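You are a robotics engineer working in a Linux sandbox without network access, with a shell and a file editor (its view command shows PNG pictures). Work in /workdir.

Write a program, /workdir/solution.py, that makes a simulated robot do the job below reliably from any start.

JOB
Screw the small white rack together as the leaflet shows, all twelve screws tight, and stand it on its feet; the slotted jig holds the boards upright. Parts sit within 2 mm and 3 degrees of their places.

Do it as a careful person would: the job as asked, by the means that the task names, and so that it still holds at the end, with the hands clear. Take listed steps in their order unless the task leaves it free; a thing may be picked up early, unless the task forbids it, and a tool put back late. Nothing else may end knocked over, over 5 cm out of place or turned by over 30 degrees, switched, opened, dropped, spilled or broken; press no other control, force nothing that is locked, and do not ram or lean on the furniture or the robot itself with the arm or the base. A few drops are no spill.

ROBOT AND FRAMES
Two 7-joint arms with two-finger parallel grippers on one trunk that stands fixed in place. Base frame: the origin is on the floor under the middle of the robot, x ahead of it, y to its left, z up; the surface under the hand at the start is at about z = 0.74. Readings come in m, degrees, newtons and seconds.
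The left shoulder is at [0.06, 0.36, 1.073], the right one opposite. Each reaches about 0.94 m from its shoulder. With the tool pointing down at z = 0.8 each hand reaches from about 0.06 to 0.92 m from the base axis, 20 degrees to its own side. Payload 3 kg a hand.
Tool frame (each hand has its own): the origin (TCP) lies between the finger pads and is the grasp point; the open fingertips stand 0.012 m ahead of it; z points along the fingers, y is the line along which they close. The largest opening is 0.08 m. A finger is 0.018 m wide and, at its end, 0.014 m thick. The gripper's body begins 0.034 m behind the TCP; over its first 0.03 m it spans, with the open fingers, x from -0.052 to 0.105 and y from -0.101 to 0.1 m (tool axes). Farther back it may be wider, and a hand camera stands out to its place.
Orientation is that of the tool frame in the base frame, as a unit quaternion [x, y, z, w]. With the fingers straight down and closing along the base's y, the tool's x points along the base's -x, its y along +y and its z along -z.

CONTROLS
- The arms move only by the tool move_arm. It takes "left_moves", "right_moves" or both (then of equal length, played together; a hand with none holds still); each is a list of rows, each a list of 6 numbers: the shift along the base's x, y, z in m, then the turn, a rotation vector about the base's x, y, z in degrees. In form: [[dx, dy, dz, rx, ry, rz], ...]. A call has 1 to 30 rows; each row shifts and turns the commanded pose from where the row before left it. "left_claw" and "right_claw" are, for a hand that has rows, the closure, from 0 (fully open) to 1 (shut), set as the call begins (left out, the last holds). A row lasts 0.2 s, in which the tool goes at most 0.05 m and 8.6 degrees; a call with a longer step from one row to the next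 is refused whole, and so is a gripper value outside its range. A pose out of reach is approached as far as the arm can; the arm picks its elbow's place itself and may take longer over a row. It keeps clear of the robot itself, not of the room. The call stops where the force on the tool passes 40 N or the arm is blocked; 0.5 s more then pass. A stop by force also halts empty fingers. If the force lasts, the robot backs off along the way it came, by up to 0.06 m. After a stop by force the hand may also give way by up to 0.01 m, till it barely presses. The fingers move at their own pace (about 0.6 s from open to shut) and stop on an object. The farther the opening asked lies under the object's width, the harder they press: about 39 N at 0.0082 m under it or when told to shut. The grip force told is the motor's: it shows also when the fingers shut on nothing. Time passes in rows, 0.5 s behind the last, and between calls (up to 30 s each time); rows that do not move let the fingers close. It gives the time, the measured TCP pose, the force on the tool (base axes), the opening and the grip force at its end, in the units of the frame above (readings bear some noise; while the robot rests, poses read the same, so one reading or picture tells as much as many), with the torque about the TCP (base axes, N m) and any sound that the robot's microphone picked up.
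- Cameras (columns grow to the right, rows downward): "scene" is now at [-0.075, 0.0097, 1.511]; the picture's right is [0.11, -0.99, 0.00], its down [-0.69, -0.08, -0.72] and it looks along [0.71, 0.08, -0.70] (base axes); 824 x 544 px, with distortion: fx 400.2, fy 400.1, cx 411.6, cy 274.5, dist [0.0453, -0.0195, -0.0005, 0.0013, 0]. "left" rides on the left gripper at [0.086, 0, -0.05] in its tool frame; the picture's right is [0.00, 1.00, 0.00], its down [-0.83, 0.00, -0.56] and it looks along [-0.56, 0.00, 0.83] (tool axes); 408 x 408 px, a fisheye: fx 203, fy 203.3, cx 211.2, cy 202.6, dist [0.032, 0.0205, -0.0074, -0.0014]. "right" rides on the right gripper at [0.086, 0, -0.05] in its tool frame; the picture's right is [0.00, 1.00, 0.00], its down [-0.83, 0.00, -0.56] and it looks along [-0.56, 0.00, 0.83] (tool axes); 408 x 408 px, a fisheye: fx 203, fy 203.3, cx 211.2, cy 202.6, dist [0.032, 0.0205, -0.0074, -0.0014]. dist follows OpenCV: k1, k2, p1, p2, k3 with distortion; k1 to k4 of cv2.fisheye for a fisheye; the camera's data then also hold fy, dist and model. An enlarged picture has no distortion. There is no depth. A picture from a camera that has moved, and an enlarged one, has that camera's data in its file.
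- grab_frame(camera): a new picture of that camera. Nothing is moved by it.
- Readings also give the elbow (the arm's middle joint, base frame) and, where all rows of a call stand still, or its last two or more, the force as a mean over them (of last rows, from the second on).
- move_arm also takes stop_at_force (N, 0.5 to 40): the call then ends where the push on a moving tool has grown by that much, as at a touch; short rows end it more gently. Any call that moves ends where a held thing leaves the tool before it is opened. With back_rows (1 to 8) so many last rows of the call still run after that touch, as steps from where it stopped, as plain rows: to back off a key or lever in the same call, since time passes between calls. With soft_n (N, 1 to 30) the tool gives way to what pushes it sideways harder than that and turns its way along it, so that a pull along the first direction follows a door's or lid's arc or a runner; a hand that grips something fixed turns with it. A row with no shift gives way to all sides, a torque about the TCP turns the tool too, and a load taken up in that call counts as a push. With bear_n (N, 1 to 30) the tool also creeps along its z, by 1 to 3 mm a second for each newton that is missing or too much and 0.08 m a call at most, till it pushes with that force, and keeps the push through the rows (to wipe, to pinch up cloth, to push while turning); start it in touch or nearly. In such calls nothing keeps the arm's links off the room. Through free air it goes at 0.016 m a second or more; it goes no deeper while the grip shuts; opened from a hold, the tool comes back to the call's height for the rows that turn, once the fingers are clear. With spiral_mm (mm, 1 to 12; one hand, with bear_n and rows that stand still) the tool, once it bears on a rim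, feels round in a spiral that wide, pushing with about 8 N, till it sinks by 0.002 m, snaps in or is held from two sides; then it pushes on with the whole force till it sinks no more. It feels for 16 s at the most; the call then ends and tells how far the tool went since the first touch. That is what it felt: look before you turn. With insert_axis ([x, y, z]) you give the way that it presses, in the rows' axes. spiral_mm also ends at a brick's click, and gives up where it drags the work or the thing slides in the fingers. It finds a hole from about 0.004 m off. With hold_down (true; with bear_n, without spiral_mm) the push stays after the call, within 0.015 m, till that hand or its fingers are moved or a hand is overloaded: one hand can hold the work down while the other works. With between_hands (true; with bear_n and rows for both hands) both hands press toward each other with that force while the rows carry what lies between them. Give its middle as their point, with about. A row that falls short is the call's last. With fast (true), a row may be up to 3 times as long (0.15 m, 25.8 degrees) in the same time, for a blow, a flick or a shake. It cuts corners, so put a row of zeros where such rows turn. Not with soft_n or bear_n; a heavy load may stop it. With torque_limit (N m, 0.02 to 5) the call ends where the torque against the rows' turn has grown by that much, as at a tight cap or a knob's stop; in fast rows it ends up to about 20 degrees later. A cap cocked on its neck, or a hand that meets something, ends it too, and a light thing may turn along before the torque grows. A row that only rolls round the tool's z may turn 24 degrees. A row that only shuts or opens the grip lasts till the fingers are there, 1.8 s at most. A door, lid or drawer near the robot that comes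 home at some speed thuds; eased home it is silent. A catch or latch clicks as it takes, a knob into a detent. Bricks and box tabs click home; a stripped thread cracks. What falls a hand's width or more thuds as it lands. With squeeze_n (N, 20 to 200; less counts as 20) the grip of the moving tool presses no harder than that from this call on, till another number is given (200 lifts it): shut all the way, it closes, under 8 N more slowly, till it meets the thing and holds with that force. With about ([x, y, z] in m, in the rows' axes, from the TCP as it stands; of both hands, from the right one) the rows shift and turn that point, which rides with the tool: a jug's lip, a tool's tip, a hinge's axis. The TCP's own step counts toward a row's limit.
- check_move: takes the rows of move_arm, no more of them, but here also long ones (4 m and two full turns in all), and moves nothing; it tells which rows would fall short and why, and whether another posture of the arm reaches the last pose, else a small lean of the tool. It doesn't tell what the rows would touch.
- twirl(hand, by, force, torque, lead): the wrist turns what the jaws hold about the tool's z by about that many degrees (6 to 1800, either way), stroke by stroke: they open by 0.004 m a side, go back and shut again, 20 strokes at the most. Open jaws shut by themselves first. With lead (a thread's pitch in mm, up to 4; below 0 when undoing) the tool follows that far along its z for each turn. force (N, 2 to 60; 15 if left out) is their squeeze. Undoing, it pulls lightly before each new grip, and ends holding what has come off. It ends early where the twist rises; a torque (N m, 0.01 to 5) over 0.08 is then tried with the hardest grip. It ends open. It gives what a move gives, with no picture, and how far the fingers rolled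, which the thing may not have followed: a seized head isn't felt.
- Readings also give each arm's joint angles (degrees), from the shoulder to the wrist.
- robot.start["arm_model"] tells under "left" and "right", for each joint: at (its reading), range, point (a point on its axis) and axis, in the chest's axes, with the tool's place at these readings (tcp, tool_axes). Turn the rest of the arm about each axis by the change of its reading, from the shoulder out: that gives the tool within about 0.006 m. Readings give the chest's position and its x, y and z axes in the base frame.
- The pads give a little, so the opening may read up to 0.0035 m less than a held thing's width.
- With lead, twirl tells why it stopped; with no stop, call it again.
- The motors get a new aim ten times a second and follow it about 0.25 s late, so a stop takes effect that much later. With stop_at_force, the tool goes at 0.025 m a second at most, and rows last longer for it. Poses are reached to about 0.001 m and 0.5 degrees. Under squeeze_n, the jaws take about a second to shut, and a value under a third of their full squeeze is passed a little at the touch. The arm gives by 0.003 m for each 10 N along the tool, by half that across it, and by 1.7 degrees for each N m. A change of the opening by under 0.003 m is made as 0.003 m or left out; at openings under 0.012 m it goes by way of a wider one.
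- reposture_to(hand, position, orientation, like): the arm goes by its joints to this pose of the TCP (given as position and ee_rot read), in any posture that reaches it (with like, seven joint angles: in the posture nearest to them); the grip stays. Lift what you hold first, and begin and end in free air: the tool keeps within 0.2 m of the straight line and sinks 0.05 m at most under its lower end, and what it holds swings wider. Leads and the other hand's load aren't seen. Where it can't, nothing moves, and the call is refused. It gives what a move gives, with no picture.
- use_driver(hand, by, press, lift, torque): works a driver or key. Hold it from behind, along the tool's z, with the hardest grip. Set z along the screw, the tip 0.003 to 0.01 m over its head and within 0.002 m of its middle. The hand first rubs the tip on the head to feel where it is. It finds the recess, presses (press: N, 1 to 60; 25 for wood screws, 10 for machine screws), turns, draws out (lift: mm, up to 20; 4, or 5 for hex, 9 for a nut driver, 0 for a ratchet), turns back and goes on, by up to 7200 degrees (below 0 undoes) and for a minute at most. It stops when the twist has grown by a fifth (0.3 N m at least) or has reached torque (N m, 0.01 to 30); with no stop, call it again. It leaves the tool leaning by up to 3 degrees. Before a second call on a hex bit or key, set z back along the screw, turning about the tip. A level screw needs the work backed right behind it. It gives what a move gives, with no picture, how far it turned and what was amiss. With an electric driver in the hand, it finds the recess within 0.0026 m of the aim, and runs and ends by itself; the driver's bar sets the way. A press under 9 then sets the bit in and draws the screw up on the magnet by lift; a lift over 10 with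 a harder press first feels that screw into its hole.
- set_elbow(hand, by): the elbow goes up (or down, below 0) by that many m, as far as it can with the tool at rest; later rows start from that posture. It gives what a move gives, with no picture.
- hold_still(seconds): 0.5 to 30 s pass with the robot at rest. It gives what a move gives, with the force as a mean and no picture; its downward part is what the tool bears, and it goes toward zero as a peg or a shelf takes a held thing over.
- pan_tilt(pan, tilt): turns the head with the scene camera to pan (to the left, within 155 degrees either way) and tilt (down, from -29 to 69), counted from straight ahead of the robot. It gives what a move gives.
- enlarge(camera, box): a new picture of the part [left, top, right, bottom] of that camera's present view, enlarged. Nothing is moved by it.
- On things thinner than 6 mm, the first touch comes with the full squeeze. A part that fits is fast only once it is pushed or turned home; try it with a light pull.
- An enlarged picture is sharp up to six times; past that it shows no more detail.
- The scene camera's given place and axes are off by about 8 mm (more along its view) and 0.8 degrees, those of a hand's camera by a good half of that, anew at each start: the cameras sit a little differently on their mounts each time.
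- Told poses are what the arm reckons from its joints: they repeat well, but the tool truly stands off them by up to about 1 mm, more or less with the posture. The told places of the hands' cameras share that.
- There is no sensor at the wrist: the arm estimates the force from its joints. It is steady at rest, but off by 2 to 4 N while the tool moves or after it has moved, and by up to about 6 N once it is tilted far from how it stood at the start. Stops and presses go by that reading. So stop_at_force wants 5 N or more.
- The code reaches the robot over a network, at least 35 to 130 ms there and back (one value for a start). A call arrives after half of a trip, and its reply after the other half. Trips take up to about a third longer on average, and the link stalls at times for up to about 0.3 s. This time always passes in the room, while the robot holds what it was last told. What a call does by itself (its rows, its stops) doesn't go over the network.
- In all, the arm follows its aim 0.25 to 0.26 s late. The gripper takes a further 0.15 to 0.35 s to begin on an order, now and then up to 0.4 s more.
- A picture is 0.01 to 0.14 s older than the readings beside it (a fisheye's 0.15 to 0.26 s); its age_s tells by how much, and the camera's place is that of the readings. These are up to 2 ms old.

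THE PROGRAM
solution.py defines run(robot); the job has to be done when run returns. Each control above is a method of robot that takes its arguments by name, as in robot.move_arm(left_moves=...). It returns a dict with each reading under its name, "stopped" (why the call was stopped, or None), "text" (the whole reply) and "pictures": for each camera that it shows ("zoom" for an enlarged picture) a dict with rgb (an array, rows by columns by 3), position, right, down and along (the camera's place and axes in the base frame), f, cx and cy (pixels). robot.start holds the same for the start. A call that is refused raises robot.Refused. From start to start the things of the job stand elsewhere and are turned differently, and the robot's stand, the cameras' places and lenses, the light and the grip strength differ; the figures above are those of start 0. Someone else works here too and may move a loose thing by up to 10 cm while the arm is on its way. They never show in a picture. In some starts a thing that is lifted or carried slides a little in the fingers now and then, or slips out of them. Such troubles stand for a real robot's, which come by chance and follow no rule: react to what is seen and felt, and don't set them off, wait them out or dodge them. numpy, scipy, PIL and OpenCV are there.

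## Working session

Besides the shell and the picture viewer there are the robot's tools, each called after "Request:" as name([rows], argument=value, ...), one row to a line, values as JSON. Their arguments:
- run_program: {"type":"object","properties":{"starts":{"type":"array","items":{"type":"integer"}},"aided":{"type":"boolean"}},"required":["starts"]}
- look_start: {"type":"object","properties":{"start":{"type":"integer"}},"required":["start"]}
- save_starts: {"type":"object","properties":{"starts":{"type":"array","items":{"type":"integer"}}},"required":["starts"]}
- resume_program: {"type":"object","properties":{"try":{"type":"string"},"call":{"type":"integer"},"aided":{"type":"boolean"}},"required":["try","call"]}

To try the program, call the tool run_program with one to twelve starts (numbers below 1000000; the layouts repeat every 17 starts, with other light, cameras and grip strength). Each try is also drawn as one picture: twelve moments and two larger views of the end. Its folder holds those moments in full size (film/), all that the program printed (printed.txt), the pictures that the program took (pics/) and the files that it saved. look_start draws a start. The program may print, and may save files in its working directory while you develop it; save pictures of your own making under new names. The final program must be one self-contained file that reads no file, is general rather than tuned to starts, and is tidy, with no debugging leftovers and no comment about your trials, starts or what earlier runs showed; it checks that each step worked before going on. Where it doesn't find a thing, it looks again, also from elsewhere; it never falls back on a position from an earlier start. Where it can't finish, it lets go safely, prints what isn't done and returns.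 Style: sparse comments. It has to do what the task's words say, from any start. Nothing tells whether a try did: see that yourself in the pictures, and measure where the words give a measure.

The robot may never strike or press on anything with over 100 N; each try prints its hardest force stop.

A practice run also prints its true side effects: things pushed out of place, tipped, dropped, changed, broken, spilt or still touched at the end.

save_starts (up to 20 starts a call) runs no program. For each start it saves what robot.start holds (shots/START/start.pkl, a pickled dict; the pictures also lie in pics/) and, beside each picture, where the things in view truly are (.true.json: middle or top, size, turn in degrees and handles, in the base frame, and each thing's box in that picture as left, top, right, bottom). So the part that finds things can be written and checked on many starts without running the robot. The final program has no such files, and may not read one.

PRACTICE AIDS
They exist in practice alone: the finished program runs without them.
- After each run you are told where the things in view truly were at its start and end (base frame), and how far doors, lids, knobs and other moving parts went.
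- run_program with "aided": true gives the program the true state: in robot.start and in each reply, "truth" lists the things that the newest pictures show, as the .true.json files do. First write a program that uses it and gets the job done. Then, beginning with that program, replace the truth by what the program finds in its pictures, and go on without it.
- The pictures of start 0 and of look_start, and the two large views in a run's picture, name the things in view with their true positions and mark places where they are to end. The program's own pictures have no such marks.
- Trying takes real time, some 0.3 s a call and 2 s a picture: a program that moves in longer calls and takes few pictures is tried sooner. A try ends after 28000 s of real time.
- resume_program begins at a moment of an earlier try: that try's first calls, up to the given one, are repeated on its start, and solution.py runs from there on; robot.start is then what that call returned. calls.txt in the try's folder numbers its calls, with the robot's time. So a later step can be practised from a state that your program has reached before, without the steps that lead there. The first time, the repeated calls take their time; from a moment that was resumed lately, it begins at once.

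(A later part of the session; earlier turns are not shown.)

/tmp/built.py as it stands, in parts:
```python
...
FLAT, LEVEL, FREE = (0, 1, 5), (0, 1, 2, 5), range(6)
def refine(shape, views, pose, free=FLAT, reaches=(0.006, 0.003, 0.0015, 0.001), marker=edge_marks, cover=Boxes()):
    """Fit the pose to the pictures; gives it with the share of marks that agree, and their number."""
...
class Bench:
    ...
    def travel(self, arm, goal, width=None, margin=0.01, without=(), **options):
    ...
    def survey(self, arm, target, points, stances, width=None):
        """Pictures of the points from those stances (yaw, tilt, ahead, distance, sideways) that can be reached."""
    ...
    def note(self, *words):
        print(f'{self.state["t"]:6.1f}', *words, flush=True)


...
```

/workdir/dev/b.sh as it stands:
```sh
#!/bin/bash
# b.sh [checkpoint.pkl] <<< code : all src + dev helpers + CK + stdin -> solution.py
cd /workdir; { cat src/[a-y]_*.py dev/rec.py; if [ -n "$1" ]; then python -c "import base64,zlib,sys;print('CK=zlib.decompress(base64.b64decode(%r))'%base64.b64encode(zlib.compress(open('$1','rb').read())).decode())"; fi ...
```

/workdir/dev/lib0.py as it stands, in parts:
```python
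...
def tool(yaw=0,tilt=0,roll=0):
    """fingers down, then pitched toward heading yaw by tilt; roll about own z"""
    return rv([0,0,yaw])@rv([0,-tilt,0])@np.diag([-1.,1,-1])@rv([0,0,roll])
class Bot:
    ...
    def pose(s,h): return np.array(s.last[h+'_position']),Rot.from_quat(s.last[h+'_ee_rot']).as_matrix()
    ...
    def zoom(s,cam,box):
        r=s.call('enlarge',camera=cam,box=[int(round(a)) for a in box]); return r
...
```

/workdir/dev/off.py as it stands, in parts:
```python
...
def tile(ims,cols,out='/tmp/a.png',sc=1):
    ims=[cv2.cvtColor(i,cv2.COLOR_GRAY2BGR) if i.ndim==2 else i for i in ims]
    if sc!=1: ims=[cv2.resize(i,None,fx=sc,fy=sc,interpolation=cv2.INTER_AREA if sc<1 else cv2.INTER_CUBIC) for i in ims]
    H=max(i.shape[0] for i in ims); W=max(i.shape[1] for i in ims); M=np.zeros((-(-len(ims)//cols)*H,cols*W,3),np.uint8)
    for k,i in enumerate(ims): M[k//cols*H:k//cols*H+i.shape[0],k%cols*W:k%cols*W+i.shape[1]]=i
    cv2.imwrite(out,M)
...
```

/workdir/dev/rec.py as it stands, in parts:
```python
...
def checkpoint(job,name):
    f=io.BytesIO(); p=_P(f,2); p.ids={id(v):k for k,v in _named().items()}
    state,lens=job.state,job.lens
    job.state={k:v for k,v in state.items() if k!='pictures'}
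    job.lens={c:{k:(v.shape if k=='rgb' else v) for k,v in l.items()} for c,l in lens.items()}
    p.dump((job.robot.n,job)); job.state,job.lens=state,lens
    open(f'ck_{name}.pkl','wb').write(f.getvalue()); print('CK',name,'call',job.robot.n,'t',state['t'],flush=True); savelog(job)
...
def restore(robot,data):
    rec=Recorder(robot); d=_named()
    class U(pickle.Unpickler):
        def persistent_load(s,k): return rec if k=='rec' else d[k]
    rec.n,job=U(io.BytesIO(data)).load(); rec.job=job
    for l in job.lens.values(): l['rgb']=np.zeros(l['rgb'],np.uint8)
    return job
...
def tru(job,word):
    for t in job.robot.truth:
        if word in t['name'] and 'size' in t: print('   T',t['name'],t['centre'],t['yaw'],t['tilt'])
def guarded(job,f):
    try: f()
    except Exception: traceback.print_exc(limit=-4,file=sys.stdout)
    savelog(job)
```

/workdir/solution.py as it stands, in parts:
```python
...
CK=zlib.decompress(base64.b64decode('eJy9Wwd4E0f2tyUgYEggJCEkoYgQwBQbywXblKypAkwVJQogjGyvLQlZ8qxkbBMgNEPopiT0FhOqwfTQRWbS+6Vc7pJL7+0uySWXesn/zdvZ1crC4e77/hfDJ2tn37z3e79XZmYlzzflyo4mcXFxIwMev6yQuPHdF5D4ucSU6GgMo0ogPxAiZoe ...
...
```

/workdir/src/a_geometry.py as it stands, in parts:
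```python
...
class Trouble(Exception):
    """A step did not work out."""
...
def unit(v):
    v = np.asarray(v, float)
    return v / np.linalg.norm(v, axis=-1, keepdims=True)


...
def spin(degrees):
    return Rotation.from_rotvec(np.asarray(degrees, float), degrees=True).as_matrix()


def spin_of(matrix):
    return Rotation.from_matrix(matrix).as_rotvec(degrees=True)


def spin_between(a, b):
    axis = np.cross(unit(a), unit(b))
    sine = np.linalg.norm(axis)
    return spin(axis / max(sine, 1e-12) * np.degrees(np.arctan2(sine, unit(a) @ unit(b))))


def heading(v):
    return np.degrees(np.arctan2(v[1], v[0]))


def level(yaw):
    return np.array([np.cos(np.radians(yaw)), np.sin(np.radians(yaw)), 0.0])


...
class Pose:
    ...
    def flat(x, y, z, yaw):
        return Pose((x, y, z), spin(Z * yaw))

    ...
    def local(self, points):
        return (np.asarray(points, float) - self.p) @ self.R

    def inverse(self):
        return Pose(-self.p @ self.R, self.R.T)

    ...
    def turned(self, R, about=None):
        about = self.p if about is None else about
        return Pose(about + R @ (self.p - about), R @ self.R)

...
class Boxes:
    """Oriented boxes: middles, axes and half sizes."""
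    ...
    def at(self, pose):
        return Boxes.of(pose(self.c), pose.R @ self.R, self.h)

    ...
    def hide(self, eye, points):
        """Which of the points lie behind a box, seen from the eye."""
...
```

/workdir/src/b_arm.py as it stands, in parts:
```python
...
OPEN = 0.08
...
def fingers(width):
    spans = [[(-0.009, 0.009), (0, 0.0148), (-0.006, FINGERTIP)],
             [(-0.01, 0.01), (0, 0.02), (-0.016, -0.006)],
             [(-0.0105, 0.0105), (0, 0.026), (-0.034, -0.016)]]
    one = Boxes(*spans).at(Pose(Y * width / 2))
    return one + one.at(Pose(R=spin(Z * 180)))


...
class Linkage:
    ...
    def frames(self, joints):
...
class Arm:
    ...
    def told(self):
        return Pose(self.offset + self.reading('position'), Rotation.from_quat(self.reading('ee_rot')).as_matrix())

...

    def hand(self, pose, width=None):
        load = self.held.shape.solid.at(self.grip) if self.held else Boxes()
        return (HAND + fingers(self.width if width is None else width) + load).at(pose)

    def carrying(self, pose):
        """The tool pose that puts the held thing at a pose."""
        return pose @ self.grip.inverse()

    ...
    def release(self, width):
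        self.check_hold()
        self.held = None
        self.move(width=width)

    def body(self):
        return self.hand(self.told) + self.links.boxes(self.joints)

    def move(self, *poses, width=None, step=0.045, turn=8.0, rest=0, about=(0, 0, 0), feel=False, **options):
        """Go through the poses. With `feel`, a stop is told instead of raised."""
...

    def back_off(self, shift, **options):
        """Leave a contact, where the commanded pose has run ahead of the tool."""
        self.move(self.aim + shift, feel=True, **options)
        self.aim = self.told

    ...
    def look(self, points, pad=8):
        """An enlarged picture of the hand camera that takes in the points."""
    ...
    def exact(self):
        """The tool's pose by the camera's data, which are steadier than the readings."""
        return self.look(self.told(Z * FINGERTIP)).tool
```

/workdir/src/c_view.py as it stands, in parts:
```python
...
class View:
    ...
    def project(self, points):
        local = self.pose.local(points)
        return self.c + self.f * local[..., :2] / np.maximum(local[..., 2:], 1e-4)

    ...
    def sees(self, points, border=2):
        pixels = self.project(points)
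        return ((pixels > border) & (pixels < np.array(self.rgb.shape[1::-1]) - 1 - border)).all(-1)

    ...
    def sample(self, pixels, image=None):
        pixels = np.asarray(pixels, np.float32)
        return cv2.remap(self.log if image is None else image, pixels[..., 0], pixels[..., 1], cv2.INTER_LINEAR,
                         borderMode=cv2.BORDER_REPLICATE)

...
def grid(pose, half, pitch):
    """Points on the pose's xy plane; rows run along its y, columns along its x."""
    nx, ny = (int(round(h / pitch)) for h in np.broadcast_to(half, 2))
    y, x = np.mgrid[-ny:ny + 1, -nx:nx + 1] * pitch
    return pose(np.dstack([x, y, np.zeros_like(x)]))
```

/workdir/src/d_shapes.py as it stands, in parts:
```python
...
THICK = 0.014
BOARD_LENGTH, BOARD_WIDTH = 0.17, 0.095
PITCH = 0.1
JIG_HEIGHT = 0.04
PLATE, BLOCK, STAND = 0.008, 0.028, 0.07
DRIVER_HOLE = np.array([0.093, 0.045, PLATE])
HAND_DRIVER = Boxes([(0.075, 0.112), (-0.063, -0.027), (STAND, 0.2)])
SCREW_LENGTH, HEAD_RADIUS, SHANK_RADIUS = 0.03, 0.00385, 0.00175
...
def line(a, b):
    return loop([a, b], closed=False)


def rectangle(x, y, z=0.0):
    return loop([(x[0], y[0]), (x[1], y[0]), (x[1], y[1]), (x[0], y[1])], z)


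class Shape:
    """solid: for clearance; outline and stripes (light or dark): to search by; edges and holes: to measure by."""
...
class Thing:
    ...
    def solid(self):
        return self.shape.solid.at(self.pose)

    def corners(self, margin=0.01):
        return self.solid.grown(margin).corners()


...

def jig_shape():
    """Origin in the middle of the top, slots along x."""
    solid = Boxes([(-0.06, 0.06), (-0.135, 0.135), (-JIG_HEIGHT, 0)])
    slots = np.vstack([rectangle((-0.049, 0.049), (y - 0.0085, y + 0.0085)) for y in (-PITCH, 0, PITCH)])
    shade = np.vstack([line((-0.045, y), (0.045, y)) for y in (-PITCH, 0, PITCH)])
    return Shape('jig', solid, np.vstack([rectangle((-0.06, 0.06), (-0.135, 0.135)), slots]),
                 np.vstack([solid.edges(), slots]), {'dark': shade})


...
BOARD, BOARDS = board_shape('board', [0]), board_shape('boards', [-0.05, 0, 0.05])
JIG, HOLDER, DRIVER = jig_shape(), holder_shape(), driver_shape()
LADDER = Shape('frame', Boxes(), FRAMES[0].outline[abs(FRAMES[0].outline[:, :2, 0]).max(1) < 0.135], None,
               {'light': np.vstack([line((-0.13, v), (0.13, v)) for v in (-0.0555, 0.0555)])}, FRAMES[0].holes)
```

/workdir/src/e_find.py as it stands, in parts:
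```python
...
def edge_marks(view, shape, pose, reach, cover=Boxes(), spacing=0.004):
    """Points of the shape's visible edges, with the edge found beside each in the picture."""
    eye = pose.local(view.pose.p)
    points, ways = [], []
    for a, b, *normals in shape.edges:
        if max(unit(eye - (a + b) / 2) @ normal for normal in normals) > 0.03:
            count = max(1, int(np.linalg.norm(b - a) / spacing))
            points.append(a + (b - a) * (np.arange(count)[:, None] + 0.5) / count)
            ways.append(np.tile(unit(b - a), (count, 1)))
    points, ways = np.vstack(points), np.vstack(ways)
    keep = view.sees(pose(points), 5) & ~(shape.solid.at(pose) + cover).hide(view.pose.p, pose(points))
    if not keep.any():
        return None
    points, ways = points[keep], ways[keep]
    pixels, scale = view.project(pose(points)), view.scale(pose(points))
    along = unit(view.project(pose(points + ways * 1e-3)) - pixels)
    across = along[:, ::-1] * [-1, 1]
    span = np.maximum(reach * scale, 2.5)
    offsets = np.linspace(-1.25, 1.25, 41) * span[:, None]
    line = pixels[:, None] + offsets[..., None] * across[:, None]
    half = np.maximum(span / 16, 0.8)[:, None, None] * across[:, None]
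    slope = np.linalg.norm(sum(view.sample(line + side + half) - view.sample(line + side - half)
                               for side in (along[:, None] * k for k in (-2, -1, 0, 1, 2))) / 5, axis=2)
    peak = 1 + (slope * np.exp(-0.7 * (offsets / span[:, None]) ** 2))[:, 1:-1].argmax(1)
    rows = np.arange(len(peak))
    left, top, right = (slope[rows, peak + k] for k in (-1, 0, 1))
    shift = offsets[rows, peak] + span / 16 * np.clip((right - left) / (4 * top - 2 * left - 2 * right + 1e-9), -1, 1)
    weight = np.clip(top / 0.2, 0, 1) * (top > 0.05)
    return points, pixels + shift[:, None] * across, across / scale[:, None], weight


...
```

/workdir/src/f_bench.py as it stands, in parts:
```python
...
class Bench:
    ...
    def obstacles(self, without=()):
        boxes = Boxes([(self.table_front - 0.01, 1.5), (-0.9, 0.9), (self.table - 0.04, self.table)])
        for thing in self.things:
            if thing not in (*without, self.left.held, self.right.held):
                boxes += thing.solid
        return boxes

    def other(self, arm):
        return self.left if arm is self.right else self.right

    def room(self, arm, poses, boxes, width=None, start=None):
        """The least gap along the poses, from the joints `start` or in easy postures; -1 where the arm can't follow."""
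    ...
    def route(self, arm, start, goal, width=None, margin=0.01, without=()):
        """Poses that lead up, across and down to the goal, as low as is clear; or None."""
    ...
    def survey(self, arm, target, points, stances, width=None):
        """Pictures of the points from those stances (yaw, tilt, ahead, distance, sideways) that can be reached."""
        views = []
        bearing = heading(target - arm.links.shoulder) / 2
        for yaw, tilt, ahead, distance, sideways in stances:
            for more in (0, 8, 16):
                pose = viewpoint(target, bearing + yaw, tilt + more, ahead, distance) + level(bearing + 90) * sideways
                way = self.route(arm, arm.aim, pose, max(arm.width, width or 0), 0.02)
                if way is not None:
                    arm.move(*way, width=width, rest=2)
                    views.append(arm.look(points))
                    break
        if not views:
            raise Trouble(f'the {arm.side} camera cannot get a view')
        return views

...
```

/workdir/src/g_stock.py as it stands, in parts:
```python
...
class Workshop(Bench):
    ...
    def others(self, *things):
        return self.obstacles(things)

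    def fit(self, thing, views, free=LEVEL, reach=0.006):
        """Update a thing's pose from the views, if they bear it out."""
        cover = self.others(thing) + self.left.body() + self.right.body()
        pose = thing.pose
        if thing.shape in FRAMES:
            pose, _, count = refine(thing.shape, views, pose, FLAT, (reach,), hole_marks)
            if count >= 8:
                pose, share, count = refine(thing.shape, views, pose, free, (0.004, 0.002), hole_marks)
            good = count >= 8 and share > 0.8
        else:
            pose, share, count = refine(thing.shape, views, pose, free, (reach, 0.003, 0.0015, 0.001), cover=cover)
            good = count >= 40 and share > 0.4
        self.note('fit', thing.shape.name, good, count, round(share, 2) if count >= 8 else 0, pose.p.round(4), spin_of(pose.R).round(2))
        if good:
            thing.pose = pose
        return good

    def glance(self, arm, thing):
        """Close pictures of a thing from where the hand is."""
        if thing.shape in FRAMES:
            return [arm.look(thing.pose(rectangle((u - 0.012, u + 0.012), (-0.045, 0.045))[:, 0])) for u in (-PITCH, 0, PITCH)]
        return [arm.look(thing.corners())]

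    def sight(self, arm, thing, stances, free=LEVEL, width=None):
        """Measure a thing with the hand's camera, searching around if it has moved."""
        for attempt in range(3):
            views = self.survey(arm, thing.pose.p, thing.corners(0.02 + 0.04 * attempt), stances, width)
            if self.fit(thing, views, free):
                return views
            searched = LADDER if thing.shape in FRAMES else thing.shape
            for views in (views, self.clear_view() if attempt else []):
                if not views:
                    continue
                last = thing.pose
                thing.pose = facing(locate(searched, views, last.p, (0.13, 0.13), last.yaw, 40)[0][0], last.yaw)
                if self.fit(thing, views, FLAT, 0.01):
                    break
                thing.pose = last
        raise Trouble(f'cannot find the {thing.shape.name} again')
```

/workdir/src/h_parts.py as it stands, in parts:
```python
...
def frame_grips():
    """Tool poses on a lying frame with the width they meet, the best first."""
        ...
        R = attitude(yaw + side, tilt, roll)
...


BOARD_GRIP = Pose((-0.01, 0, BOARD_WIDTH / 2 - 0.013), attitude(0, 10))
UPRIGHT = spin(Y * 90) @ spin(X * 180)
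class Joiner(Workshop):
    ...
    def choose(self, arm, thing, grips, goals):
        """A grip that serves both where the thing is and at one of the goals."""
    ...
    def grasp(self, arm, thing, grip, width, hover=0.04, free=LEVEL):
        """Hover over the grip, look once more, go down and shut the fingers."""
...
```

```bash
cd /workdir && python - <<'EOF'
def sub(f,a,b,n=1):
    s=open(f).read(); assert a in s,(f,a); open(f,'w').write(s.replace(a,b,n))
sub('src/d_shapes.py','JIG_HEIGHT = 0.04','JIG_HEIGHT, SLOT_DEPTH = 0.04, 0.032')
sub('src/d_shapes.py','''def jig_shape''','''def upright_shape(name, places):
    """Standing boards in the axes of a frame on them, origin in the middle of their upper ends."""
    across, wide = [(u - THICK / 2, u + THICK / 2) for u in places], (-BOARD_WIDTH / 2, BOARD_WIDTH / 2)
    edges = Boxes(*([u, wide, (-0.08, 0)] for u in across)).edges()
    return Shape(name, Boxes(*([u, wide, (-BOARD_LENGTH, 0)] for u in across)),
                 np.vstack([rectangle(u, wide) for u in across]), edges[edges[:, :2, 2].max(1) > -0.01])


def jig_shape''')
sub('src/d_shapes.py','''JIG, HOLDER''','''SHELF, SHELVES = upright_shape('board', [0]), upright_shape('boards', [-PITCH, 0, PITCH])
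JIG, HOLDER''')
sub('src/b_arm.py','''    def back_off(''','''    def settle(self, goal, within=0.0005, tries=4, about=(0, 0, 0), lever=0.1):
        """Close in on a pose by the steady camera data; gives what is left of the error."""
        for attempt in range(tries + 1):
            now = self.exact()
            shift, twist = goal(about) - now(about), spin_of(goal.R @ now.R.T)
            error = np.linalg.norm(shift * [1, 1, 0.4]) + lever * np.radians(np.linalg.norm(twist)) / 2
            if error < within or attempt == tries:
                return error
            gain = 1 if error > 0.002 else 0.8
            self.move(self.aim.turned(spin(twist * gain), self.aim(about)) + shift * gain, step=0.01, rest=2, about=about)

    def back_off(''')
sub('src/g_stock.py','''        cover = self.others(thing) + self.left.body() + self.right.body()
''','''        cover = self.others(thing)
        for arm in (self.left, self.right):
            cover += arm.hand(arm.told, load=arm.held is not thing)
''')
sub('src/b_arm.py','''    def hand(self, pose, width=None):
        load = self.held.shape.solid.at(self.grip) if self.held else Boxes()
''','''    def hand(self, pose, width=None, load=True):
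        load = self.held.shape.solid.at(self.grip) if self.held and load else Boxes()
''')
sub('src/g_stock.py','''    def sight(self''','''    def check_grip(self, arm, free):
        """Measure how the held thing sits in the fingers."""
        thing = arm.held
        views = self.glance(arm, thing)
        thing.pose = views[0].tool @ arm.grip
        if not self.fit(thing, views, free):
            return False
        arm.grip = views[0].tool.inverse() @ thing.pose
        return True

    def sight(self''')
sub('src/g_stock.py','''        return [arm.look(thing.corners())]
''','''        if thing.shape is SHELVES:
            return [arm.look(thing.pose(Boxes([(u - 0.012, u + 0.012), (-0.05, 0.05), (-0.08, 0)]).corners()))
                    for u in (-PITCH, 0, PITCH)]
        if thing is arm.held and thing.shape is BOARD:
            return [arm.look(thing.pose(Boxes([span, (-0.012, 0.012), (0.04, 0.055)]).corners()))
                    for span in ((-0.09, -0.03), (0.03, 0.09))]
        return [arm.look(thing.corners())]
''')
EOF
cat >> src/h_parts.py <<'EOF'

    def in_slot(self, slot):
        return self.jig.pose @ Pose((0, slot * PITCH, BOARD_LENGTH / 2 - SLOT_DEPTH), UPRIGHT)

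    def insert_board(self, board, slot):
        arm, foot = self.left, X * BOARD_LENGTH / 2
        self.sight(arm, board, [(0, 15, 10, 0.25, 0)])
        self.grasp(arm, board, BOARD_GRIP, THICK)
        arm.move(arm.aim + Z * 0.045, step=0.015)
        self.travel(arm, arm.carrying(self.in_slot(slot)) + Z * (SLOT_DEPTH + 0.008), rest=2)
        for _ in range(4):
            if not self.fit(self.jig, self.glance(arm, self.jig)):
                raise Trouble('the jig is not where it was')
            self.check_grip(arm, (0, 2, 4))
            seat = arm.carrying(self.in_slot(slot))
            e = arm.settle(seat + Z * (SLOT_DEPTH + 0.004), about=arm.grip(foot), tries=3)
            arm.move(arm.aim - Z * (SLOT_DEPTH + 0.007), step=0.005, feel=True, stop_at_force=8)
            self.note('settled', e, 'left', arm.told.p[2] - seat.p[2])
            if arm.told.p[2] > seat.p[2] + 0.003:
                arm.move(rest=3, feel=True, bear_n=10, spiral_mm=3, insert_axis=[0, 0, -1])
                self.note('spiral', arm.told.p - seat.p)
            if arm.told.p[2] < seat.p[2] + 0.003:
                break
            arm.back_off(Z * (seat.p[2] + SLOT_DEPTH + 0.008 - arm.told.p[2]), step=0.008, rest=2)
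        else:
            raise Trouble('the board does not go into its slot')
        arm.release(0.034)
        arm.back_off(self.jig.pose.R @ [-0.05, 0, 0.01], step=0.02)
        board.pose = self.in_slot(slot)

    def measure_shelves(self):
        """Fit the standing boards singly; gives how far their ends are from a true row."""
        shelves = self.shelves
        views = self.sight(self.left, shelves, [(0, 15, 10, 0.2, -0.05), (0, 15, 10, 0.2, 0.05)])
        single = [refine(SHELF, views, shelves.pose @ Pose(X * u), LEVEL, (0.004, 0.0015, 0.001), cover=shelves.solid)
                  for u in (-PITCH, 0, PITCH)]
        self.note('single', [(shelves.pose.local(p.p) * 1e3).round(2) for p, _, _ in single], [round(p.yaw - shelves.pose.yaw, 2) for p, _, _ in single], [round(s, 2) for _, s, _ in single])

    def lay_frame(self, frame):
        arm, shelves = self.left, self.shelves
        self.sight(arm, frame, [(0, 15, 10, 0.26, 0)], FREE)
        grip, width, goal = self.choose(arm, frame, frame_grips(), [shelves.pose + Z * THICK])
        self.grasp(arm, frame, grip, width, free=FREE)
        arm.move(arm.aim + Z * 0.03, step=0.015)
        self.travel(arm, arm.carrying(goal) + Z * 0.02, rest=2)
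        for height in (0.006, 0.002):
            self.check_grip(arm, FREE)
            self.fit(shelves, self.glance(arm, shelves))
            e = arm.settle(arm.carrying(shelves.pose + Z * (THICK + height)), 0.0004, lever=0.15)
            self.note('settled', e)
        arm.move(arm.aim - Z * 0.0025, step=0.002, rest=1)
        arm.release(width + 0.012)
        arm.back_off(Z * 0.03, step=0.01)
        for stance in ((0, 15, 10, 0.2, -0.05), (0, 15, 10, 0.2, 0.05)):
            views = self.survey(arm, frame.pose.p, frame.corners(), [stance])
            self.fit(frame, self.glance(arm, frame))
            self.fit(shelves, self.glance(arm, shelves))
            rel = shelves.pose.inverse() @ frame.pose
            self.note('rel', rel.p * 1e3, rel.yaw)
EOF
dev/b.sh runs/017_start18/ck_jig.pkl <<'EOF'
def run(robot):
    j=restore(robot,CK); j.__class__=Joiner; L,R=j.left,j.right
    def go():
        j.robot.tag='board'
        for b,s in zip(j.boards,(-1,0,1)): j.insert_board(b,s)
        j.shelves=Thing(SHELVES,j.jig.pose@Pose.flat(0,0,BOARD_LENGTH-SLOT_DEPTH,90)); j.things=[t for t in j.things if t not in j.boards]+[j.shelves]
        checkpoint(j,'boards'); j.robot.tag='shelves'
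        j.measure_shelves(); tru(j,'board'); j.robot.tag='lay'
        j.lay_frame(j.frames[0]); tru(j,'frame')
        checkpoint(j,'frame')
    guarded(j,go)
EOF
```

```text
(no output)
```

Request:
resume_program(try="017_start18", call=85, aided=true)

```text
start 18: the program ran to its end; ended at 132 s after 24 calls; force stops 0; side effects: none; picture: runs/020_start18/film.png
truly, at the start (base frame, m): small ladder frame middle [0.645, 0.0, 0.747], turned -90.0 degrees; small shelf board middle [0.75, 0.464, 0.795], turned -4.0 degrees; small shelf board middle [0.746, 0.415, 0.795], turned -4.0 degrees; small shelf board middle [0.743, 0.365, 0.795], turned -4.0 degrees; small ladder frame middle [0.735, 0.258, 0.765], turned -4.0 degrees; black screw middle [0.646, -0.18, 0.743], turned 124.0 degrees; slotted jig middle [0.787, 0.015, 0.76], turned -91.0 degrees; shelf board insert middle [0.741, 0.34, 0.755], turned -94.0 degrees; screw holder middle [0.73, -0.3, 0.775], turned -90.0 degrees; cross screwdriver middle [0.824, -0.345, 0.843], turned -90.0 degrees; electric cross screwdriver middle [0.822, -0.256, 0.901], turned -90.0 degrees; way bar (green end pushed in: it drives in; red: o middle [0.817, -0.256, 0.85], slid to 0.005 (shut -0.005, open 0.005); electric cross screwdriver shaft middle [0.823, -0.255, 0.797], turned to -0.1 degrees (shut 0.0, open 360.0)
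truly, at the end (base frame, m): small ladder frame middle [0.734, 0.258, 0.779], turned -4.0 degrees; small shelf board middle [0.75, 0.464, 0.795], turned -4.0 degrees; small shelf board middle [0.746, 0.415, 0.795], turned -4.0 degrees; small shelf board middle [0.627, -0.084, 0.833], turned 93.0 degrees; small ladder frame middle [0.735, 0.258, 0.765], turned -4.0 degrees; black screw middle [0.646, -0.18, 0.743], turned 124.0 degrees; slotted jig middle [0.625, 0.016, 0.76], turned -89.0 degrees; screw holder middle [0.73, -0.3, 0.775], turned -90.0 degrees; way bar (green end pushed in: it drives in; red: o middle [0.817, -0.256, 0.85], slid to 0.005 (shut -0.005, open 0.005); electric cross screwdriver middle [0.822, -0.256, 0.901], turned -90.0 degrees; desk fan speed dial middle [0.3, -0.795, 0.997], turned to 0.0 degrees (shut 0.0, open 120.0); cross screwdriver middle [0.824, -0.345, 0.843], turned -90.0 degrees; desk fan middle [0.3, -0.865, 1.149], turned -180.0 degrees
truly, parts that move: way bar (green end pushed in: it drives in; red: o slides from -5 (shut) to 5 (open) mm: 5 at the start, 5 to 5 on the way, 5 at the end; electric cross screwdriver shaft turns from 0 (shut) to 360 (open) degrees: -0.1 at the start, -0.1 to -0.1 on the way, -0.1 at the end; desk fan speed dial turns from 0 (shut) to 120 (open) degrees: 0 at the start, 0 to 0 on the way, 0 at the end
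 109.5 fit board True 85 0.62 [0.7408 0.3646 0.7947] [ 0.    0.   -3.82]
 111.2 fit board True 118 0.87 [0.7421 0.3648 0.7943] [ 0.    0.   -4.22]
 122.4 fit jig True 224 0.9 [0.6238 0.0159 0.7795] [0.   0.   1.09]
 122.4 fit board True 176 0.87 [ 0.6258 -0.0842  0.8718] [ 127.23    1.11 -126.94]
 128.8 settled 0.0007623933350076521 left -0.0011450927297489422
Traceback (most recent call last):
  File "solution.py", line 1305, in go
    for b,s in zip(j.boards,(-1,0,1)): j.insert_board(b,s)
                                       ~~~~~~~~~~~~~~^^^^^
  File "solution.py", line 1198, in insert_board
    self.sight(arm, board, [(0, 15, 10, 0.25, 0)])
    ~~~~~~~~~~^^^^^^^^^^^^^^^^^^^^^^^^^^^^^^^^^^^^
  File "solution.py", line 1102, in sight
    views = self.survey(arm, thing.pose.p, thing.corners(0.02 + 0.04 * attempt), stances, width)
  File "solution.py", line 915, in survey
    raise Trouble(f'the {arm.side} camera cannot get a view')
<run_path>.Trouble: the left camera cannot get a view
```

```bash
cd /workdir && python - <<'EOF'
def sub(f,a,b,n=1):
    s=open(f).read(); assert a in s,(f,a); open(f,'w').write(s.replace(a,b,n))
sub('src/f_bench.py','''                way = self.route(arm, arm.aim, pose, max(arm.width, width or 0), 0.02)
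                if way is not None:
                    arm.move(*way, width=width, rest=2)
                    views.append(arm.look(points))
                    break
''','''                if self.room(arm, [pose], self.obstacles() + self.other(arm).body(), OPEN) > 0.02:
                    self.travel(arm, pose, width, 0.02, rest=2)
                    views.append(arm.look(points))
                    break
''')
EOF
dev/b.sh runs/017_start18/ck_jig.pkl <<'EOF'
def run(robot):
    j=restore(robot,CK); j.__class__=Joiner; L,R=j.left,j.right
    def go():
        j.robot.tag='board'
        for b,s in zip(j.boards,(-1,0,1)): j.insert_board(b,s)
        j.shelves=Thing(SHELVES,j.jig.pose@Pose.flat(0,0,BOARD_LENGTH-SLOT_DEPTH,90)); j.things=[t for t in j.things if t not in j.boards]+[j.shelves]
        checkpoint(j,'boards'); j.robot.tag='shelves'
        j.measure_shelves(); tru(j,'board'); j.robot.tag='lay'
        j.lay_frame(j.frames[0]); tru(j,'frame')
        checkpoint(j,'frame')
    guarded(j,go)
EOF
```

```text
(no output)
```

Request:
resume_program(try="017_start18", call=85, aided=true)

```text
start 18: the program ran to its end; ended at 250 s after 142 calls; force stops 0; side effects: none; picture: runs/021_start18/film.png
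truly, at the start (base frame, m): small ladder frame middle [0.645, 0.0, 0.747], turned -90.0 degrees; small shelf board middle [0.75, 0.464, 0.795], turned -4.0 degrees; small shelf board middle [0.746, 0.415, 0.795], turned -4.0 degrees; small shelf board middle [0.743, 0.365, 0.795], turned -4.0 degrees; small ladder frame middle [0.735, 0.258, 0.765], turned -4.0 degrees; black screw middle [0.646, -0.18, 0.743], turned 124.0 degrees; slotted jig middle [0.787, 0.015, 0.76], turned -91.0 degrees; shelf board insert middle [0.741, 0.34, 0.755], turned -94.0 degrees; screw holder middle [0.73, -0.3, 0.775], turned -90.0 degrees; cross screwdriver middle [0.824, -0.345, 0.843], turned -90.0 degrees; electric cross screwdriver middle [0.822, -0.256, 0.901], turned -90.0 degrees; way bar (green end pushed in: it drives in; red: o middle [0.817, -0.256, 0.85], slid to 0.005 (shut -0.005, open 0.005); electric cross screwdriver shaft middle [0.823, -0.255, 0.797], turned to -0.1 degrees (shut 0.0, open 360.0)
truly, at the end (base frame, m): small ladder frame middle [0.623, 0.035, 0.925], turned 91.0 degrees; small shelf board middle [0.623, 0.115, 0.833], turned -88.0 degrees; small shelf board middle [0.625, 0.015, 0.833], turned -90.0 degrees; small shelf board middle [0.626, -0.084, 0.833], turned 91.0 degrees; small ladder frame middle [0.735, 0.258, 0.765], turned -4.0 degrees; black screw middle [0.646, -0.18, 0.743], turned 124.0 degrees; slotted jig middle [0.625, 0.015, 0.76], turned -89.0 degrees; desk fan speed dial middle [0.3, -0.795, 0.997], turned to 0.0 degrees (shut 0.0, open 120.0); electric cross screwdriver middle [0.822, -0.256, 0.901], turned -90.0 degrees; way bar (green end pushed in: it drives in; red: o middle [0.817, -0.256, 0.85], slid to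 0.005 (shut -0.005, open 0.005); desk fan middle [0.3, -0.865, 1.149], turned -180.0 degrees
truly, parts that move: way bar (green end pushed in: it drives in; red: o slides from -5 (shut) to 5 (open) mm: 5 at the start, 5 to 5 on the way, 5 at the end; electric cross screwdriver shaft turns from 0 (shut) to 360 (open) degrees: -0.1 at the start, -0.1 to -0.1 on the way, -0.1 at the end; desk fan speed dial turns from 0 (shut) to 120 (open) degrees: 0 at the start, 0 to 0 on the way, 0 at the end
2    1.22 -126.79]
 127.5 settled 0.00028963886908952457 left -0.0006437615656680329
 136.6 fit board True 138 0.87 [0.7451 0.415  0.7937] [ 0.   0.  -4.2]
 138.3 fit board True 121 0.89 [0.7456 0.4146 0.7946] [ 0.    0.   -4.18]
 149.8 fit jig True 143 0.73 [0.6233 0.0161 0.7789] [0.   0.   1.07]
 149.8 fit board True 145 0.72 [0.6233 0.016  0.8707] [ 126.71    1.29 -127.26]
 155.4 settled 0.0008628883799740337 left 0.027825245973399415
 160.6 spiral [ 0.0002 -0.0017 -0.0009]
 169.1 fit board True 115 0.74 [0.7506 0.4654 0.7912] [ 0.    0.   -4.21]
 170.8 fit board True 115 0.86 [0.7492 0.4645 0.7935] [ 0.    0.   -4.04]
 181.7 fit jig True 96 0.88 [0.6228 0.0158 0.7788] [0.   0.   1.08]
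 181.7 fit board True 146 0.72 [0.6208 0.1168 0.8704] [ 127.07    1.5  -126.72]
 187.4 settled 0.0011445352454233807 left 0.026191611702565898
 194.7 spiral [ 0.001  -0.0029 -0.0024]
CK boards call 160 t 197.1
 204.9 fit boards True 384 0.57 [0.6233 0.016  0.9168] [ 0.    0.   90.73]
 204.9 single [array([-99.52,  -0.01,   0.21]), array([-0.28, -1.  ,  0.23]), array([100.2 ,  -0.11,  -0.39])] [np.float64(-0.9), np.float64(0.53), np.float64(0.1)] [np.float64(0.6), np.float64(0.48), np.float64(0.66)]
   T small shelf board [0.623, 0.115, 0.833] 96.0 90
   T small shelf board [0.625, 0.015, 0.833] 96.0 90
   T small shelf board [0.626, -0.084, 0.833] 96.0 90
   T shelf board insert [0.741, 0.34, 0.755] -94.0 0
 207.1 fit first frame True 12 1.0 [0.7132 0.2598 0.7856] [ 0.02  0.21 -4.42]
 210.7 fit first frame True 12 1.0 [0.713  0.2599 0.786 ] [ 0.01  0.11 -4.44]
 225.9 fit first frame True 10 1.0 [0.6243 0.015  0.9509] [ 0.41  0.23 91.05]
 225.9 fit boards True 153 0.76 [0.623  0.0155 0.9179] [ 0.    0.   90.93]
 231.8 settled 0.0011741443838603443
 231.8 fit first frame True 10 1.0 [0.6237 0.0155 0.9379] [ 0.5   0.11 91.04]
 231.8 fit boards True 129 0.69 [0.6231 0.0155 0.9182] [ 0.    0.   90.91]
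 237.6 settled 0.0012597216155789581
 247.3 fit first frame True 12 1.0 [0.6227 0.0159 0.9315] [-0.15 -0.07 90.59]
 247.3 fit boards True 85 0.63 [0.6216 0.0198 0.9119] [ 0.    0.   88.94]
 247.3 rel [-3.8969 -1.203  19.6346] 1.6506359084287803
 249.5 fit first frame True 12 1.0 [0.6226 0.016  0.9314] [-0.15 -0.07 90.59]
 249.5 fit boards True 106 0.73 [0.6164 0.0182 0.9192] [ 0.    0.   93.27]
 249.5 rel [-2.5366 -6.0136 12.1842] -2.677350337283314
   T small ladder frame [0.623, 0.035, 0.925] 91.0 0
   T small ladder frame [0.735, 0.258, 0.765] -4.0 0
CK frame call 227 t 249.5
```

```bash
cd /workdir && python - <<'EOF'
def sub(f,a,b,n=1):
    s=open(f).read(); assert a in s,(f,a); open(f,'w').write(s.replace(a,b,n))
sub('src/d_shapes.py','''LADDER = ''','''SCREW = Shape('screw', Boxes([(-HEAD_RADIUS, HEAD_RADIUS)] * 2 + [(-0.003, 0)],
                             [(-SHANK_RADIUS, SHANK_RADIUS)] * 2 + [(-SCREW_LENGTH, -0.003)]))
LADDER = ''')
sub('src/e_find.py','''    points, ways = np.vstack(points), np.vstack(ways)
    keep = view.sees(pose(points), 5) & ~(shape.solid.at(pose) + cover).hide(view.pose.p, pose(points))
    if not keep.any():''','''    return trace(view, pose, np.vstack(points), np.vstack(ways), reach, shape.solid.at(pose) + cover)


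def trace(view, pose, points, ways, reach, cover, dark=False):
    """Find the edges that run along `ways` beside the points; with `dark`, those that are dark on one given side."""
    keep = view.sees(pose(points), 5) & ~cover.hide(view.pose.p, pose(points))
    if not keep.any():''')
sub('src/e_find.py','''    slope = np.linalg.norm(sum(view.sample(line + side + half) - view.sample(line + side - half)
                               for side in (along[:, None] * k for k in (-2, -1, 0, 1, 2))) / 5, axis=2)
''','''    slope = sum(view.sample(line + side + half) - view.sample(line + side - half)
                for side in (along[:, None] * k for k in (-2, -1, 0, 1, 2))) / 5
    slope = np.maximum(slope.mean(2), 0) if dark else np.linalg.norm(slope, axis=2)
''')
EOF
cat > src/e_screws.py <<'EOF'


# ---------------------------------------------------------------- seeing screws

TIP = np.array([0, 0, -SCREW_LENGTH])


def screw_at(head, tip):
    return Pose(head, spin_between(Z, np.subtract(head, tip) + 1e-9))


def screw_marks(view, shape, pose, reach, cover=Boxes()):
    """Marks on a screw's silhouette: the rim of the head, both sides of the shank and the tip."""
    eye = unit(pose.local(view.pose.p))
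    side = unit(np.cross(Z, eye) + 1e-9)
    far = np.cross(Z, side) * np.sign(eye[2])
    points, outward = [], []
    for angle in np.radians(np.arange(-75, 76, 15)):
        spoke = far * np.cos(angle) + side * np.sin(angle)
        normal = np.cross(eye, np.cross(Z, spoke))
        points.append(spoke * HEAD_RADIUS - Z * 0.0005 * (eye[2] < 0))
        outward.append(normal * np.sign(normal @ (spoke + Z * 0.3)))
    slant = np.sqrt(1 - eye[2] ** 2)
    for depth, sign in itertools.product(np.arange(0.005, 0.026, 0.002), (-1, 1)):
        if depth * slant > HEAD_RADIUS * abs(eye[2]) + 0.001:
            points.append(side * sign * SHANK_RADIUS - Z * depth)
            outward.append(side * sign)
    if slant > 0.4:
        points += [TIP + Z * 0.0005] * 2
        outward += [eye * eye[2] - Z] * 2
    return trace(view, pose, np.array(points), unit(np.cross(outward, -eye)), reach, cover, dark=True)


def darkness(view, points, pitch):
    plan = view.plan(points).mean(2)
    window = cv2.getStructuringElement(cv2.MORPH_ELLIPSE, (int(0.011 / pitch) | 1,) * 2)
    return np.clip((cv2.morphologyEx(plan, cv2.MORPH_BLACKHAT, window) - 0.15) / 0.5, 0, 1)


def screw_stencil(yaw, pitch):
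    """A lying screw from above with its head in the middle, less its surroundings."""
    side = int(0.036 / pitch)
    y, x = np.mgrid[-side:side + 1, -side:side + 1] * pitch
    along, across = np.moveaxis(np.dstack([x, y]) @ spin(Z * yaw)[:2, :2], 2, 0)
    radius = np.interp(along, [-0.0008, 0, 0.001, 0.004, 0.025, SCREW_LENGTH],
                       [-1e-3, HEAD_RADIUS, HEAD_RADIUS, SHANK_RADIUS, SHANK_RADIUS, 0], right=-1e-3)
    body = np.float32(np.clip((radius - abs(across)) / pitch + 0.5, 0, 1) * (1 + (along < 0.004)))
    return (body - 0.7 * cv2.GaussianBlur(body, (0, 0), 0.002 / pitch)) / body.sum()


def lying_screws(views, centre, half, cover, pitch=0.0008):
    """Likely poses of screws that lie on the level of `centre`, with their scores."""
    points = grid(Pose(centre + Z * 0.0027), np.add(half, 0.036), pitch)
    total, count = np.zeros((2,) + points.shape[:2], np.float32)
    for view in views:
        hidden = cover.hide(view.pose.p, points[::3, ::3].reshape(-1, 3)).reshape(points[::3, ::3].shape[:2])
        seen = view.sees(points, 4) & ~np.kron(hidden, np.ones((3, 3), bool))[:len(points), :points.shape[1]]
        total += darkness(view, points, pitch) * seen
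        count += seen
    yaws = np.arange(0, 360, 7.5)
    scores = np.array([cv2.matchTemplate(total / np.maximum(count, 1), screw_stencil(yaw, pitch), cv2.TM_CCORR)
                       for yaw in yaws])
    best = scores.max(0)
    side = (len(points) - len(best)) // 2
    found = []
    for row, column in zip(*np.nonzero((best > 0.17) & (best >= cv2.dilate(best, np.ones((7, 7)))))):
        head, way = points[row + side, column + side], level(yaws[scores[:, row, column].argmax()])
        found.append((screw_at(head + Z * 0.001, head + way * SCREW_LENGTH - Z * 0.002), best[row, column]))
    return found


def fit_screw(views, pose, cover=Boxes(), reaches=(0.003, 0.0015, 0.0008)):
    return refine(SCREW, views, pose, range(5), reaches, screw_marks, cover)
EOF
cat > /tmp/t.py <<'EOF'
exec(open('/workdir/dev/off.py').read())
L=pickle.load(open('runs/013_start18/log.pkl','rb'))
fs=sorted(glob.glob('runs/013_start18/pics/*zoom.png'))
M={k:Pose(**L[k]) for k in('left','right')}
P={k:Pose(**v) for k,v in L['poses'].items()}
vs=[load(f,M[l[1]]) for l,f in zip(L['log'],fs) if l[0]=='holder']
H=refine(HOLDER,vs,P['H'],LEVEL)[0]; cover=HOLDER.solid.at(H)+DRIVER.solid.at(H@Pose(DRIVER_HOLE))+HAND_DRIVER.at(H)
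t=time.time(); C=lying_screws(vs,H.p,(.2,.16),cover)+lying_screws(vs,H.p+Z*PLATE,(.15,.1),cover); print(time.time()-t)
ims=[cv2.resize(v.rgb[:,:,::-1].copy(),None,fx=2,fy=2) for v in vs]
for p,s in sorted(C,key=lambda c:-c[1]):
    q,sh,n=fit_screw(vs,p,cover); print(round(s,2),q(TIP/2),round(heading(-q.R[:,2])),round(q.R[2,2],2),round(sh,2),n,(q.p-p.p)*1e3)
    for v,im in zip(vs,ims):
        a,b=v.project(q([[0,0,0],TIP]))*2+.5; cv2.line(im,tuple(map(int,a)),tuple(map(int,b)),(0,255,0) if sh>.75 else (0,0,255),1); cv2.circle(im,tuple(map(int,a)),3,(255,255,0))
tile([i[200:] for i in ims[:2]],2)
EOF
python /tmp/t.py
```

```text
0.5691909790039062
0.49 [ 0.7629 -0.3392  0.7496] -53 0.15 0.7 74 [ 0.2278 -0.0722  2.3198]
0.49 [ 0.6316 -0.4126  0.7386] 58 0.16 0.58 37 [-0.274   0.649  -0.4667]
0.49 [ 0.7851 -0.1945  0.7419] -128 -0.04 0.53 55 [-0.8937 -0.9548 -0.1997]
0.47 [ 0.7718 -0.3675  0.7493] -68 0.17 0.72 74 [-0.2698 -0.1314  2.417 ]
0.47 [ 0.6956 -0.1898  0.7425] -45 -0.07 0.65 62 [ 0.2121 -0.6313 -0.1213]
0.47 [ 0.7554 -0.1987  0.7417] -33 0.02 0.62 65 [ 0.368  -0.0747  0.4948]
0.46 [ 0.7455 -0.2768  0.7495] 38 0.16 0.5 52 [0.2286 0.6066 2.3299]
0.46 [ 0.7655 -0.4162  0.7413] 119 0.09 0.67 70 [-0.9018  1.2964  1.1216]
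0.44 [ 0.7275 -0.4125  0.7447] 74 0.07 0.65 52 [-1.4835  0.4235  4.2243]
0.44 [ 0.6447 -0.1791  0.7413] 65 0.08 0.75 73 [-0.9555  0.3083  0.9086]
0.43 [ 0.6313 -0.4132  0.7405] -122 -0.16 0.49 34 [ 0.8118  0.2726 -3.4406]
0.43 [ 0.6197 -0.3915  0.7671] 0 0.01 0.6 31 [ 3.096  -0.8066 17.6801]
0.42 [ 0.7858 -0.1933  0.744 ] 52 0.13 0.48 49 [-1.0934 -0.7817  4.4517]
0.42 [ 0.6247 -0.3913  0.7633] 178 0.29 0.55 33 [-0.1821 -1.2593 18.1451]
0.42 [ 0.6158 -0.3911  0.7612] 180 0.06 0.67 30 [ 0.3154 -0.6271 12.5741]
0.42 [ 0.6257 -0.3928  0.7855] -2 -0.15 0.45 25 [ 8.408  -1.8414 41.6128]
0.41 [ 0.7677 -0.4201  0.7404] -62 0.14 0.53 55 [ 1.3903 -1.247   0.955 ]
0.41 [ 0.6113 -0.3909  0.7596] 179 0.31 0.64 28 [-0.0721 -0.6078 22.7442]
0.41 [ 0.7539 -0.1973  0.7411] 150 -0.11 0.6 59 [ 0.4118  0.2387 -1.9954]
0.41 [ 0.6263 -0.3926  0.7827] 178 0.32 0.44 29 [ 1.2458 -2.6074 45.9047]
0.41 [ 0.7714 -0.3657  0.7482] 112 -0.18 0.59 59 [ 0.0106 -0.0799 -3.9301]
0.41 [ 0.6158 -0.391   0.7604] 179 0.18 0.71 32 [ 0.1752 -0.7708 21.5699]
0.4 [ 0.7609 -0.3365  0.7496] 128 -0.15 0.53 55 [-0.5134  0.6792 -2.2072]
0.4 [ 0.7435 -0.2788  0.7492] -141 -0.19 0.48 50 [-0.247   0.2002 -3.067 ]
0.4 [ 0.6297 -0.3911  0.747 ] -5 0.21 0.52 15 [1.4961 0.842  8.667 ]
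0.4 [ 0.728  -0.1972  0.7452] 109 0.46 0.53 45 [-2.8469 -3.2836 10.4886]
0.4 [ 0.7276 -0.4145  0.7428] -105 -0.03 0.56 47 [-0.4809  0.9204  0.7574]
0.39 [ 0.6456 -0.3976  0.8517] 177 0.76 0.37 25 [ -5.5134  -7.6505 121.6295]
0.39 [ 0.6434 -0.1817  0.7414] -113 -0.21 0.55 56 [-0.5143 -0.8009 -3.1869]
0.39 [ 0.6952 -0.189   0.7408] 139 -0.21 0.52 43 [ 1.4454 -0.0682 -3.8897]
0.39 [ 0.6517 -0.3919  0.7594] -176 0.23 0.54 27 [-1.7529 -0.287  21.2401]
0.39 [ 0.6332 -0.3926  0.7821] 178 0.37 0.31 22 [-0.8473 -2.4875 38.0679]
0.39 [ 0.6798 -0.3915  0.7645] 2 0.27 0.5 32 [ 0.5679 -0.5867 19.005 ]
0.39 [ 0.6442 -0.3968  0.8414] 176 0.58 0.86 30 [ -4.4612  -6.2166 100.6634]
0.39 [ 0.6379 -0.3922  0.7542] 176 0.33 0.54 25 [-0.7338 -2.5389 17.6071]
0.39 [ 0.6337 -0.394   0.803 ] 177 0.47 0.3 21 [-1.0586 -4.1249 68.4406]
0.39 [ 0.728  -0.1972  0.7451] 109 0.46 0.54 47 [-2.0591  0.7949  2.4777]
0.38 [ 0.6411 -0.3967  0.84  ] 174 0.78 0.82 27 [ -2.4042  -6.2961 102.2422]
0.37 [ 0.6671 -0.3914  0.7616] 180 0.03 0.62 32 [-1.915  -0.0931 12.5953]
0.37 [ 0.6694 -0.3897  0.7401] 176 0.1 0.47 9 [-0.5178 -0.2252 -0.0029]
0.37 [ 0.7417 -0.3081  0.7486] -50 0.17 0.55 46 [-1.5122  0.9411  1.6426]
0.37 [ 0.6642 -0.3894  0.7415] -180 -0.14 0.65 13 [  0.6141   2.0804 -10.1786]
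0.37 [ 0.6741 -0.3917  0.7668] -180 -0.0 0.51 36 [-2.9282 -0.287  17.2233]
0.37 [ 0.6792 -0.3889  0.726 ] 177 -0.04 0.6 12 [  1.3151   0.8711 -16.0549]
0.36 [ 0.738  -0.3036  0.7491] 130 -0.21 0.55 54 [ 0.1039  0.4278 -3.6237]
0.36 [ 0.7297 -0.1989  0.7426] -70 -0.44 0.55 46 [ 1.8205 -0.5433 -5.5831]
0.35 [ 0.6315 -0.4131  0.7402] -122 -0.08 0.5 34 [  0.9406  -0.2201 -10.5393]
0.35 [ 0.7276 -0.4145  0.7428] -105 -0.04 0.55 46 [ 1.9508 -0.6734 -7.2774]
0.34 [ 0.7674 -0.3513  0.7504] 100 -0.08 0.32 34 [-1.2477  4.5484 -0.3049]
0.31 [ 0.7272 -0.4229  0.7374] -88 0.54 0.39 31 [-2.8478 -0.5093  3.8816]
0.3 [ 0.7858 -0.1932  0.744 ] 52 0.13 0.48 49 [ 2.1382  1.6633 -3.5795]
0.29 [ 0.6958 -0.3915  0.7674] -179 0.02 0.64 47 [-1.2216 -0.0487 18.1484]
0.28 [ 0.6959 -0.3915  0.7674] -179 0.03 0.63 46 [-2.7717 -0.851  26.2221]
0.28 [ 0.7662 -0.4178  0.7425] -59 0.2 0.46 47 [ 4.0909 -5.0814 -4.0396]
0.28 [ 0.6953 -0.1889  0.7407] 138 -0.2 0.55 46 [  3.0449   2.2615 -11.7861]
0.27 [ 0.6447 -0.1791  0.7413] 65 0.08 0.74 72 [-0.156   5.9185 -7.0792]
0.26 [ 0.7057 -0.39    0.7421] -179 -0.15 0.79 15 [-1.1489  0.9467 -1.7227]
0.24 [ 0.754  -0.1976  0.7413] 152 -0.17 0.53 54 [  5.4157   4.4749 -10.676 ]
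0.24 [ 0.7348 -0.2109  0.7511] -59 -0.17 0.24 23 [ 0.6375  0.2236 -1.0688]
0.23 [ 0.6521 -0.1672  0.7462] -122 0.41 0.3 31 [ 5.7756 -3.5111 10.8167]
0.19 [ 0.6906 -0.1542  0.7431] -176 -0.09 0.43 45 [-0.1435 -0.16    0.1701]
0.18 [ 0.7621 -0.2026  0.7409] -31 0.12 0.46 45 [ 4.3914  3.4602 -6.7848]
0.18 [ 0.6923 -0.1543  0.7438] 7 0.25 0.4 42 [ 0.2242 -3.1023  6.1114]
0.18 [ 0.6401 -0.1545  0.7436] -1 -0.0 0.47 49 [-0.5597 -1.3305  2.0554]
0.17 [ 0.6473 -0.1545  0.7436] 0 -0.01 0.46 48 [-0.5154 -1.4367  1.9135]
0.17 [ 0.6785 -0.1547  0.7437] 179 0.02 0.44 46 [-0.9554 -1.8653  2.4745]
```

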